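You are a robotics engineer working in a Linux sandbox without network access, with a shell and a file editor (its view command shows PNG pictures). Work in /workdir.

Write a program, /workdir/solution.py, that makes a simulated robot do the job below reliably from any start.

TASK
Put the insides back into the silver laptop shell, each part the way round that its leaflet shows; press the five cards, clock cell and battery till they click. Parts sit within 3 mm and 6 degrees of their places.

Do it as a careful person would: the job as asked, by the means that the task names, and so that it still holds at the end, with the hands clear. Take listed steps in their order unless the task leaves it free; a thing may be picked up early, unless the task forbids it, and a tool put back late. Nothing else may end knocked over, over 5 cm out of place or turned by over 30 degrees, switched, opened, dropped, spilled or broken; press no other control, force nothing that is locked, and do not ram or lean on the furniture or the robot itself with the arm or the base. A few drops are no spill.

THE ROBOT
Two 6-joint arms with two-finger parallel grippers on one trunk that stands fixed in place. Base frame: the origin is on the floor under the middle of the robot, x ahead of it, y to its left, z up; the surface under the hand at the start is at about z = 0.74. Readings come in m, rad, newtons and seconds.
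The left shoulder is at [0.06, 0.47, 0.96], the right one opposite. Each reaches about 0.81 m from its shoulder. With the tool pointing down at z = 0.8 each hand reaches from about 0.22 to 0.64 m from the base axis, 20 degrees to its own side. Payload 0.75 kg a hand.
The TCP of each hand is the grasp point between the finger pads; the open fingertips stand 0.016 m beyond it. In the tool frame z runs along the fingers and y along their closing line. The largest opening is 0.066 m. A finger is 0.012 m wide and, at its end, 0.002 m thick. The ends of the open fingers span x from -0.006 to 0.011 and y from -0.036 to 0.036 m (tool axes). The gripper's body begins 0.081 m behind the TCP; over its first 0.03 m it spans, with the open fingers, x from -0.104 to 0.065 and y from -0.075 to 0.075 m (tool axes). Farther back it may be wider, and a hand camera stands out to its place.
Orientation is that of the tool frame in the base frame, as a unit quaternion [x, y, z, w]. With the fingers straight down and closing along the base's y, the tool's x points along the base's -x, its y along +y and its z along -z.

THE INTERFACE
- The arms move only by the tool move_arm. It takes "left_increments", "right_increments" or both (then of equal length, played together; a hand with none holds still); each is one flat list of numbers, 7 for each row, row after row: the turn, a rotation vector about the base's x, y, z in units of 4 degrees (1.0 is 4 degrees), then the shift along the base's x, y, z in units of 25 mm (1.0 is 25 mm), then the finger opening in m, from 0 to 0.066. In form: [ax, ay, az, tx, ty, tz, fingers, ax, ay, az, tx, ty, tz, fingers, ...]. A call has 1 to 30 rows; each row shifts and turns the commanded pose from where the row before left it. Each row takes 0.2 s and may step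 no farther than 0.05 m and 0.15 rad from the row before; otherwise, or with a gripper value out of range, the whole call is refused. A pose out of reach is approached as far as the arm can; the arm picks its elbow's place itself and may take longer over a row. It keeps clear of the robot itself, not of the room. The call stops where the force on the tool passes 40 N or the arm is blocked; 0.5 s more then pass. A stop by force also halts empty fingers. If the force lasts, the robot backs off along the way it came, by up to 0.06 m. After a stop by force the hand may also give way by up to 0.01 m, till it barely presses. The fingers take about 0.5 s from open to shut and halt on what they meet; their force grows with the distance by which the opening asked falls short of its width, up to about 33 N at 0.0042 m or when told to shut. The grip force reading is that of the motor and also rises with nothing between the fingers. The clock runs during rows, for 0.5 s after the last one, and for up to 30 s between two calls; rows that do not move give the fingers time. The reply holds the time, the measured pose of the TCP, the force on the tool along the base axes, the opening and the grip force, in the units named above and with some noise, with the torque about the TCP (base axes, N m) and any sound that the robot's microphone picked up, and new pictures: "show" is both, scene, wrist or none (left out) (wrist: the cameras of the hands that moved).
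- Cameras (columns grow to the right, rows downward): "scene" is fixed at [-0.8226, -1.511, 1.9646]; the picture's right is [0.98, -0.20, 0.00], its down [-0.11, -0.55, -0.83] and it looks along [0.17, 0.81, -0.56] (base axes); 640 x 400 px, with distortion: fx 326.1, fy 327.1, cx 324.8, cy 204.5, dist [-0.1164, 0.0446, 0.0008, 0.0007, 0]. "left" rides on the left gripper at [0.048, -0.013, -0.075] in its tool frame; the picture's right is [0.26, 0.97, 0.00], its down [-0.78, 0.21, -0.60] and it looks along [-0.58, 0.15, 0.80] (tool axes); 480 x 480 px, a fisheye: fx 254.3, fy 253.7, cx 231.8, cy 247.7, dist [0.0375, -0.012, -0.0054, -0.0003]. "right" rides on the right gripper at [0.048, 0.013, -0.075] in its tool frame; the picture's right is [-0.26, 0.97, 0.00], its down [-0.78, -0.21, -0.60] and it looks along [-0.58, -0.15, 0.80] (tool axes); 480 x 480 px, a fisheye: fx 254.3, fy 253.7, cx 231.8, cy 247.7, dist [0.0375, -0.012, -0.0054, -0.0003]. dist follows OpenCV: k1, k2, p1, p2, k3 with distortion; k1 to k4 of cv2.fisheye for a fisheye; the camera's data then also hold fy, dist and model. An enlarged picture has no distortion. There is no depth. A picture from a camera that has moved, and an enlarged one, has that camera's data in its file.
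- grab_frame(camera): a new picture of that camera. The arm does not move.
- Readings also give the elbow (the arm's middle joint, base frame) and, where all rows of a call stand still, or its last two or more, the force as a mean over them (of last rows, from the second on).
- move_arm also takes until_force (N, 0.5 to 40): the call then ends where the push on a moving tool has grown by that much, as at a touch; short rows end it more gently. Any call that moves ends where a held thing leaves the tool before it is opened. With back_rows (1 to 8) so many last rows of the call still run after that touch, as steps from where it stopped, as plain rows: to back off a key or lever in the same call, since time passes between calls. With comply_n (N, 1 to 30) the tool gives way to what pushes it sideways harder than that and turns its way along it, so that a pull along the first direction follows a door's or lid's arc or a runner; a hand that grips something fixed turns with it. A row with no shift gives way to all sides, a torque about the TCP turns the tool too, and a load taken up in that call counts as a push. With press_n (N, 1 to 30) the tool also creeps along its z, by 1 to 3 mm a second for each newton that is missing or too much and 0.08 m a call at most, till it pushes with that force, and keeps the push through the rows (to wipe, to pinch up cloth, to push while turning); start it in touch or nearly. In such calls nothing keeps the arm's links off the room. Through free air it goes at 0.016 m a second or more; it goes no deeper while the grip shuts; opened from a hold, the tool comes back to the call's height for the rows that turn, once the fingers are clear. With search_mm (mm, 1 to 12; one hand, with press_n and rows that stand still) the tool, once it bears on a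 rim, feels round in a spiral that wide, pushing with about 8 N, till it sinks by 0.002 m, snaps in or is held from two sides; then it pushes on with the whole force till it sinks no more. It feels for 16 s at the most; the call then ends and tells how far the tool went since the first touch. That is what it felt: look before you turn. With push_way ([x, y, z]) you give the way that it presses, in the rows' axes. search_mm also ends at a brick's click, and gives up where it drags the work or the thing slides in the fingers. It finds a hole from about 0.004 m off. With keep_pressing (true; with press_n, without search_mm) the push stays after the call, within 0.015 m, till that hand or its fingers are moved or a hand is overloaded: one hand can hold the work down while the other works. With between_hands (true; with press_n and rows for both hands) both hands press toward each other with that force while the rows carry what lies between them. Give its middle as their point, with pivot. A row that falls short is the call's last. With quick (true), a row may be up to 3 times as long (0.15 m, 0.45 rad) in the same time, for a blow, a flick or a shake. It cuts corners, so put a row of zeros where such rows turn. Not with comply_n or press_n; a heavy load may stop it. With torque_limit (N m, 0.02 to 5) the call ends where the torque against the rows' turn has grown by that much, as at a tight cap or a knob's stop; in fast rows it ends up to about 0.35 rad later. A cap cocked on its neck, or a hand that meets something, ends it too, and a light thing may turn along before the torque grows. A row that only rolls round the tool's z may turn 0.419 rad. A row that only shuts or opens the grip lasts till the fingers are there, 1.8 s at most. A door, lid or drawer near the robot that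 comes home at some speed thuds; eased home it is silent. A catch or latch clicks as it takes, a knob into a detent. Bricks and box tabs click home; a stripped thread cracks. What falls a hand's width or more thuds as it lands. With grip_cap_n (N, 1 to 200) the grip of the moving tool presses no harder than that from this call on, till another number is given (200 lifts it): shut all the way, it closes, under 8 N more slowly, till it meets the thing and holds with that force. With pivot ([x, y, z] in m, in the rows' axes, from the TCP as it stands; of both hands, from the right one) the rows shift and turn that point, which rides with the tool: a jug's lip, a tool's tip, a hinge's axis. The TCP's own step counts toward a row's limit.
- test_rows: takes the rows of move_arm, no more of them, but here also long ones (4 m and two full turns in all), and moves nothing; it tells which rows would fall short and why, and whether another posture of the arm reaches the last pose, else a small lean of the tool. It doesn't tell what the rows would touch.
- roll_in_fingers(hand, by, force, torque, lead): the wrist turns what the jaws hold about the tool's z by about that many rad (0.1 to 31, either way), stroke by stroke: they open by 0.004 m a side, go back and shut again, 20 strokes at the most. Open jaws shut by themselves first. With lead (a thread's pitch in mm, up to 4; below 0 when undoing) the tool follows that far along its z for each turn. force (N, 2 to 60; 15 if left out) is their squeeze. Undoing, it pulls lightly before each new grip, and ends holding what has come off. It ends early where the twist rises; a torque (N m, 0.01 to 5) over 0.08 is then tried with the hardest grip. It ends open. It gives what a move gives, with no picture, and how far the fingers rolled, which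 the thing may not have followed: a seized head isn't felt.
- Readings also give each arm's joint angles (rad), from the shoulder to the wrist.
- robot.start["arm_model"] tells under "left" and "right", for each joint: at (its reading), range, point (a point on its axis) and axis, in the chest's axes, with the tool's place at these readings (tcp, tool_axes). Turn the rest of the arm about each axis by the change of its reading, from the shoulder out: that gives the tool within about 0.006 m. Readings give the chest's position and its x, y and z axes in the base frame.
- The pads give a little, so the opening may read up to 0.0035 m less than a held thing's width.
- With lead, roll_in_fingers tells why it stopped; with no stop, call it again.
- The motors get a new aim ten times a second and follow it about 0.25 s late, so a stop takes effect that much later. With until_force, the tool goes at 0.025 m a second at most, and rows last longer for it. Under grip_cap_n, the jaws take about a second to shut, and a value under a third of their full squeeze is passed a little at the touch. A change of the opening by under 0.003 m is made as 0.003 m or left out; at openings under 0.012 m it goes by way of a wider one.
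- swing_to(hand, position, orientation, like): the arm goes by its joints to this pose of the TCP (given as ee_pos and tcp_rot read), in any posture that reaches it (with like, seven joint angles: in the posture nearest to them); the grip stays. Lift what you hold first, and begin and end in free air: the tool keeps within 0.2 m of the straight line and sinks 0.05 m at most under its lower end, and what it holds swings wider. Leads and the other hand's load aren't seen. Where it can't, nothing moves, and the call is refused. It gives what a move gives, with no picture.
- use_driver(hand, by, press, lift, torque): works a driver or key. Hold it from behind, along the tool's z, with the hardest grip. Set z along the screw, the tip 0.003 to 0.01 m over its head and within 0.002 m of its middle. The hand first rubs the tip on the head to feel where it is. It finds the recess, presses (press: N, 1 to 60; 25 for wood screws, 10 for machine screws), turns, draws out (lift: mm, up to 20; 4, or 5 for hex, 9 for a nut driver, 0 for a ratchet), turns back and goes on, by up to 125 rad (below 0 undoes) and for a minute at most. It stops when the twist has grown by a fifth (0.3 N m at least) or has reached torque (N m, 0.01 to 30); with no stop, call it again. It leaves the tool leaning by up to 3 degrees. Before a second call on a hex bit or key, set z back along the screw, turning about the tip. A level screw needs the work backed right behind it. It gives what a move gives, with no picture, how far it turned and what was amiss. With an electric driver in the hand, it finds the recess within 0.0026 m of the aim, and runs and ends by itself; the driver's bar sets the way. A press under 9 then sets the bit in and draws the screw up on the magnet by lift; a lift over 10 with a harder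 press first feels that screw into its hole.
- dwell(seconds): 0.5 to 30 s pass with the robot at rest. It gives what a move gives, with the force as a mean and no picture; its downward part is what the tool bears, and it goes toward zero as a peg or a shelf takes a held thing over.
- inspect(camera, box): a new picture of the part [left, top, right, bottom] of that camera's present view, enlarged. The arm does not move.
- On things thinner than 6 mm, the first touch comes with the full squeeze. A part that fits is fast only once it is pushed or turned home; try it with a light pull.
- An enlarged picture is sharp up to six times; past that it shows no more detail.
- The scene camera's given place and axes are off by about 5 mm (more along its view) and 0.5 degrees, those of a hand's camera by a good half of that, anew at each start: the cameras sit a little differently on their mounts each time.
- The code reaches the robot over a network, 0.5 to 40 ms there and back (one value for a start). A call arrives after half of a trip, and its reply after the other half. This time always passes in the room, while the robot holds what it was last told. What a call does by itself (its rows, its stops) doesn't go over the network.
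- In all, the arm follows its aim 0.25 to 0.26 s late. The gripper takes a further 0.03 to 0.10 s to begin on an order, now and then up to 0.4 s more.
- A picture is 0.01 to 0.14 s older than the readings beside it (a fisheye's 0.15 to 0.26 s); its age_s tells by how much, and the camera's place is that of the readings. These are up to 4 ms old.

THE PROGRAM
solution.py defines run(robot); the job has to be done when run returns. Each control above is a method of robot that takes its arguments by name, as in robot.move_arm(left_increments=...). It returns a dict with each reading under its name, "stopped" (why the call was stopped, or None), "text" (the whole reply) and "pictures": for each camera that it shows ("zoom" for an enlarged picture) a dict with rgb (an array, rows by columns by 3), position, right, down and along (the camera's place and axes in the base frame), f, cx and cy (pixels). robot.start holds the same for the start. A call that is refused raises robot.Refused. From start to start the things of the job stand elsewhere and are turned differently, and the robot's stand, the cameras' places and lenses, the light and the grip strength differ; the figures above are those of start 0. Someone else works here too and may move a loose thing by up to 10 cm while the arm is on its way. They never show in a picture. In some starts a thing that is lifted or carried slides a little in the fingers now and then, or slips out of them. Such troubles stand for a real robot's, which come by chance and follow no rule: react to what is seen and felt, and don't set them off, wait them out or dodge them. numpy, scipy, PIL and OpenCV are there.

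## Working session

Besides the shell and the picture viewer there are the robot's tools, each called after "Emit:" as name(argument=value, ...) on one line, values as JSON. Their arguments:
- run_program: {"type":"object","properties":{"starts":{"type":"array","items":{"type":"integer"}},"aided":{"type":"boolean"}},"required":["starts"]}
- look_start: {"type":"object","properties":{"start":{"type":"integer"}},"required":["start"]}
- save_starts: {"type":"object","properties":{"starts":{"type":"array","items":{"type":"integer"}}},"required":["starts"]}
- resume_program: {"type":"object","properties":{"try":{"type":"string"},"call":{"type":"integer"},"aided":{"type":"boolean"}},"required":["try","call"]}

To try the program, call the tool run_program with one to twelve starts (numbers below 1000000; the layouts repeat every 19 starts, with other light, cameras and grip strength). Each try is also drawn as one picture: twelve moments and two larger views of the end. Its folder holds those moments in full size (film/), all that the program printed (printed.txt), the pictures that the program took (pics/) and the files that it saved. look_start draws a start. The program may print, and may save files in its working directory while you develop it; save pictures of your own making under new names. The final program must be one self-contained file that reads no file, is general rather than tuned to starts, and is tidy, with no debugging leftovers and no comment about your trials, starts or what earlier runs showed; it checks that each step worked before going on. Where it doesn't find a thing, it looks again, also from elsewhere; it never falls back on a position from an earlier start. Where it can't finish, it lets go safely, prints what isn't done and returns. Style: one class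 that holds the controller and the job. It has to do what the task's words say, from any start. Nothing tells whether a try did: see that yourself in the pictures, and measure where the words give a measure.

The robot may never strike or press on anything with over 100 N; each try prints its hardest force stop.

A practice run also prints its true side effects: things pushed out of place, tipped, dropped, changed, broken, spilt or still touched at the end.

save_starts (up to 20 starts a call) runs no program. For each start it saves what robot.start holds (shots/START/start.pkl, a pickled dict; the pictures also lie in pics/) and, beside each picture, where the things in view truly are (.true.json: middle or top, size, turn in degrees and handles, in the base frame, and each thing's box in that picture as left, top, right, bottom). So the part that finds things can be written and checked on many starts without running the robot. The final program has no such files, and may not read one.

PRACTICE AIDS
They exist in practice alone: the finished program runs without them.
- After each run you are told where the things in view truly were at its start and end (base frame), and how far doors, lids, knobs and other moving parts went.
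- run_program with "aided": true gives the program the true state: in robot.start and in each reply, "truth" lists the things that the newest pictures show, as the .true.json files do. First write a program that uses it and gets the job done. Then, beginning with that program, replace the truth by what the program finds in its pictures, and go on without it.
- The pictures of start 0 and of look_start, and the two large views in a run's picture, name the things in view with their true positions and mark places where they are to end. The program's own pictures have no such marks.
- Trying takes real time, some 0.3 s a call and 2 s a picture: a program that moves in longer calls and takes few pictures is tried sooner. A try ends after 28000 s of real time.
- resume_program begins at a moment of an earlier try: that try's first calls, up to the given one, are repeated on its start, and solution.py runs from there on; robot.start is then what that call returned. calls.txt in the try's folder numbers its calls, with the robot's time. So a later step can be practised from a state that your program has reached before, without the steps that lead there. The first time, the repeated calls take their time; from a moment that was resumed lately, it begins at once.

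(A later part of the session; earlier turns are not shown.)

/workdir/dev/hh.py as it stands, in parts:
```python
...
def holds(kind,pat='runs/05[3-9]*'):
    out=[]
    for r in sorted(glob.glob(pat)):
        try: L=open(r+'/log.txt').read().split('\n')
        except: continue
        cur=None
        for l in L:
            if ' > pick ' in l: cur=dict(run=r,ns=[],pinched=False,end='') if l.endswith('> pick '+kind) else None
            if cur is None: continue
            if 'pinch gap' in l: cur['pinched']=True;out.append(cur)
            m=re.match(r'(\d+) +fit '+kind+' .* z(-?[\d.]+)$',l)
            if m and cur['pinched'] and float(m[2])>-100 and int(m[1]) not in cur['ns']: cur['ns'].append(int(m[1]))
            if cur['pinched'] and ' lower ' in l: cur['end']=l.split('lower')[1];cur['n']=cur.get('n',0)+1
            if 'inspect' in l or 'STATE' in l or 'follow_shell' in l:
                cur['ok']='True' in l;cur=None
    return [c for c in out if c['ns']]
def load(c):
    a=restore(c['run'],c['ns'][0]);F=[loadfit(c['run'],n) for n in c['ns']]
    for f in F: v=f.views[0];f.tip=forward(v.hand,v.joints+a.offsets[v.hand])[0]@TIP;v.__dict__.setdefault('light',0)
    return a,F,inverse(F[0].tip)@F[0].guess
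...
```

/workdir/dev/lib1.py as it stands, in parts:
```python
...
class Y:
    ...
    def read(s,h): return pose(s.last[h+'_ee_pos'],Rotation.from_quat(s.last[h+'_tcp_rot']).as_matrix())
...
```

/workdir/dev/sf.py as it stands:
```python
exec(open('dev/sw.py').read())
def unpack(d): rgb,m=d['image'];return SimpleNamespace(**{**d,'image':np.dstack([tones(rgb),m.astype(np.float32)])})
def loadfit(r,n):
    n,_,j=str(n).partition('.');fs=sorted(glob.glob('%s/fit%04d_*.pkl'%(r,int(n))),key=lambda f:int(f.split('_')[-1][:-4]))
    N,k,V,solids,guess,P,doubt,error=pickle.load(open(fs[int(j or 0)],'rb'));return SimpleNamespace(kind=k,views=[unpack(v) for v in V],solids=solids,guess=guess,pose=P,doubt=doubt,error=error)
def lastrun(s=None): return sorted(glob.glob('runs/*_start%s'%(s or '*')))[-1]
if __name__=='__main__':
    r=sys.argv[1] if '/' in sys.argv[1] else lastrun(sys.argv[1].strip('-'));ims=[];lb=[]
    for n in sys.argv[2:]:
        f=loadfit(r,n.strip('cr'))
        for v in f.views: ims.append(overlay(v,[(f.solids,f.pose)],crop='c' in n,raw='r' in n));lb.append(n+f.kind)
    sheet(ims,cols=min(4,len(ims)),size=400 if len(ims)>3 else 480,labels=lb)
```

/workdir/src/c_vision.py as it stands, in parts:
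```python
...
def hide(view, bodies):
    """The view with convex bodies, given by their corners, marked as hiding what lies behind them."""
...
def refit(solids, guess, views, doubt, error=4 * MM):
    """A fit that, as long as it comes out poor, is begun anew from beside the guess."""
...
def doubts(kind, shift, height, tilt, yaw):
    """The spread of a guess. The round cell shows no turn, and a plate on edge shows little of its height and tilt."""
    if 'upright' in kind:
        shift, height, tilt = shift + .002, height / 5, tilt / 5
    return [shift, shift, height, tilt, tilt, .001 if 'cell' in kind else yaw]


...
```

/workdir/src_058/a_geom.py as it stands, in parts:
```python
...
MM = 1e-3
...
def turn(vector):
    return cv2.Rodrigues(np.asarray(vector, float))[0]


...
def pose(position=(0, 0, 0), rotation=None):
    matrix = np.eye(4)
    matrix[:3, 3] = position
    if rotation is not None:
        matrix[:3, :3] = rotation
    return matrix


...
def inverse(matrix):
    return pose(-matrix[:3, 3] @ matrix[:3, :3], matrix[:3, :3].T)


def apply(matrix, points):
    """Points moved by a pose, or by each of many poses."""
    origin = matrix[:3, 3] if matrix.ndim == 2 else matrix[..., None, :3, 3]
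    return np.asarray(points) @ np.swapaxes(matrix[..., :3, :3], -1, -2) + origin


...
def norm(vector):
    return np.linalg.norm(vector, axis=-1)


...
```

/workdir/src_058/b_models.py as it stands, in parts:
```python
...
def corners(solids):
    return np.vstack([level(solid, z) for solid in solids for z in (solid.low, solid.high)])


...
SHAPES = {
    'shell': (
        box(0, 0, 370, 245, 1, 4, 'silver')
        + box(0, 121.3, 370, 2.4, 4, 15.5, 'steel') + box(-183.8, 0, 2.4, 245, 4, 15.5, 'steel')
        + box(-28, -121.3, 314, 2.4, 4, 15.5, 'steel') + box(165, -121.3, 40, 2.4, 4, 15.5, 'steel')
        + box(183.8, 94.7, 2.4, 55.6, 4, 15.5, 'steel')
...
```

View /tmp/a.png

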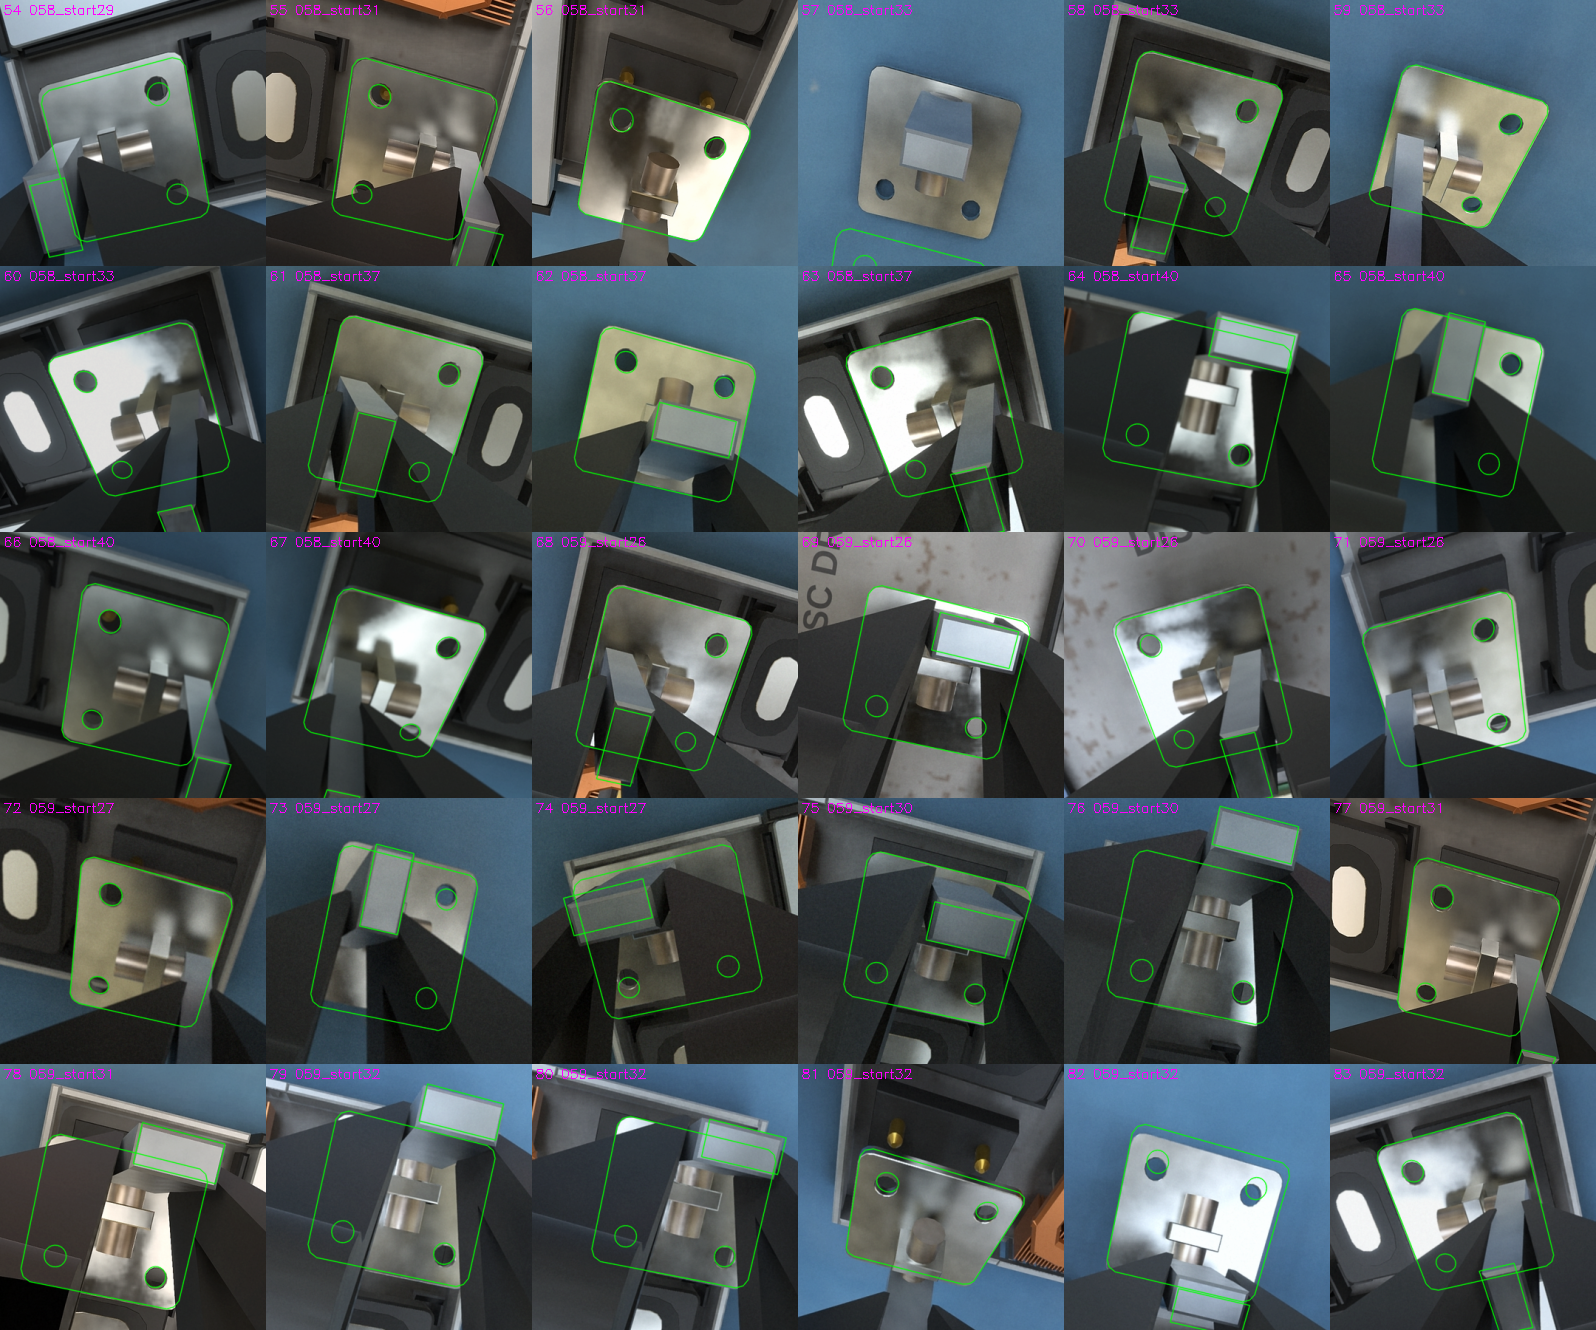

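```bash
cd /workdir; sed -i "s/+kind+' \.\* z/+kind+r' .* z/" dev/hh.py; cat > /tmp/t1.py <<'EOF'
exec(open('dev/hh.py').read())
H=holds('hinge');S=SHAPES['hinge'];rng=np.random.default_rng(0)
D=[]
for i,c in enumerate(H):
    if i<20 or i in(57,82): continue
    a,F,prior=load(c);f=F[min(1,len(F)-1)];D.append((i,f.views[0],f.tip,prior))
def recol(s,c): return SimpleNamespace(**{**vars(s),'colour':c})
MODELS={'full':S,'nobarrel':S[:3]+S[-1:],'plate':S[:3],'mirror':[recol(S[0],'metal')]+S[1:3]+S[-1:],'mirrorplate':[recol(S[0],'metal')]+S[1:3]}
def meas(solids,v,tip,place,zdoubt):
    closing=np.square(place[1,:3]);error=.002
    doubt=np.array(doubts('hinge',error,zdoubt,.08,.08))*np.sqrt(np.abs(np.r_[1-closing,closing]))+.3*MM*np.repeat([1,2/.08],3)
    return refit(solids,tip@place,[v],doubt,2*error)
for name in sys.argv[1:]:
  solids=MODELS[name];out=[];rng=np.random.default_rng(0)
  for i,v,tip,prior in D:
    blind=inverse(prior)[0,0]<-.5 and inverse(prior)[2,0]>.15
    if name.endswith('plate'): v=hide(v,[apply(tip@prior,corners([s])) for s in S[3:]])
    slide=pose(np.array([rng.normal()*.0012,0,rng.normal()*.001]),turn([0,rng.normal()*.06,0]))
    row=[i,blind]
    for g in (prior,slide@prior):
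        f=meas(solids,v,tip,g,.002);d=(apply(inverse(tip@prior)@f.pose,(-.01,0,.002))-(-.01,0,.002))*1e3
        row+=[norm(d[:2]),abs(d[2]),f.quality]
    out.append(row)
  out=np.array(out,float)
  for b in (0,1):
    o=out[out[:,1]==b];print(name,'blind' if b else 'open',len(o),'still: xy',np.percentile(o[:,2],[50,90,100]).round(1),'z',np.percentile(o[:,3],[50,90,100]).round(1),'q',np.percentile(o[:,4],[0,10,50]).round(2),
      '| slid: xy',np.percentile(o[:,5],[50,90,100]).round(1),'z',np.percentile(o[:,6],[50,90,100]).round(1),'bad',o[o[:,5]>1.2][:,[0,7]].round(2).tolist(),flush=True)
EOF
sed -i 's/^exec(open(.dev\/hh.py.).read())/exec(open("dev\/hh.py").read());np.set_printoptions(precision=2)/' /tmp/t1.py
(python3 /tmp/t1.py full nobarrel plate > /tmp/o1.txt 2>&1 & python3 /tmp/t1.py mirror mirrorplate > /tmp/o2.txt 2>&1; wait); cat /tmp/o1.txt /tmp/o2.txt
```

```text
full open 57 still: xy [0.5 1.4 2.7] z [0.8 2.1 6.1] q [0.46 0.58 0.72] | slid: xy [0.5 1.6 5.3] z [0.7 2.1 6. ] bad [[27.0, 0.52], [29.0, 0.63], [30.0, 0.9], [34.0, 0.78], [38.0, 0.92], [49.0, 0.6], [54.0, 0.73], [69.0, 0.43], [73.0, 0.8], [74.0, 0.43]]
full blind 5 still: xy [0.5 0.6 0.6] z [0.5 0.7 0.7] q [0.85 0.86 0.88] | slid: xy [0.4 0.6 0.6] z [0.5 0.7 0.7] bad []
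nobarrel open 57 still: xy [0.5 1.5 2.7] z [0.9 1.8 3.2] q [0.6  0.72 0.84] | slid: xy [0.5 1.8 5.3] z [0.9 2.3 3.9] bad [[27.0, 0.63], [29.0, 0.79], [30.0, 0.9], [31.0, 0.75], [33.0, 0.56], [34.0, 0.87], [38.0, 0.92], [42.0, 0.84], [49.0, 0.58], [54.0, 0.88], [64.0, 0.57], [69.0, 0.59], [73.0, 0.8]]
nobarrel blind 5 still: xy [0.4 0.6 0.6] z [0.6 0.7 0.7] q [0.86 0.88 0.92] | slid: xy [0.4 0.6 0.6] z [0.6 0.7 0.7] bad []
plate open 57 still: xy [0.5 1.6 2.8] z [0.9 1.9 4.1] q [0.25 0.77 0.96] | slid: xy [0.5 1.7 6.4] z [0.8 1.9 4. ] bad [[27.0, 0.73], [29.0, 0.78], [30.0, 1.0], [31.0, 0.87], [33.0, 0.69], [34.0, 0.98], [38.0, 0.96], [42.0, 0.95], [54.0, 0.99], [73.0, 0.96], [75.0, 0.67]]
plate blind 5 still: xy [0.4 0.7 0.7] z [0.5 0.6 0.7] q [0.99 0.99 1.  ] | slid: xy [0.4 0.7 0.7] z [0.5 0.6 0.6] bad []
mirror open 57 still: xy [0.4 1.5 2.2] z [0.7 1.7 3.3] q [0.55 0.65 0.82] | slid: xy [0.5 1.7 8. ] z [0.7 1.9 4.8] bad [[27.0, 0.77], [29.0, 0.73], [30.0, 0.96], [31.0, 0.55], [34.0, 0.83], [38.0, 0.92], [49.0, 0.62], [54.0, 0.85], [55.0, 0.42], [73.0, 0.84], [74.0, 0.63]]
mirror blind 5 still: xy [0.4 0.6 0.6] z [0.6 0.7 0.8] q [0.79 0.81 0.85] | slid: xy [0.4 0.6 0.6] z [0.6 0.7 0.8] bad []
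mirrorplate open 57 still: xy [0.5 1.5 2.8] z [0.9 1.7 2.4] q [0.66 0.75 0.94] | slid: xy [0.5 1.7 7.8] z [0.8 1.9 2.8] bad [[27.0, 0.9], [29.0, 0.75], [30.0, 1.0], [31.0, 0.65], [33.0, 0.69], [34.0, 0.94], [38.0, 0.98], [45.0, 0.98], [49.0, 0.73], [54.0, 0.87], [73.0, 1.0], [74.0, 0.81]]
mirrorplate blind 5 still: xy [0.4 0.6 0.6] z [0.5 0.6 0.7] q [0.75 0.76 0.84] | slid: xy [0.4 0.6 0.6] z [0.5 0.6 0.6] bad []
```

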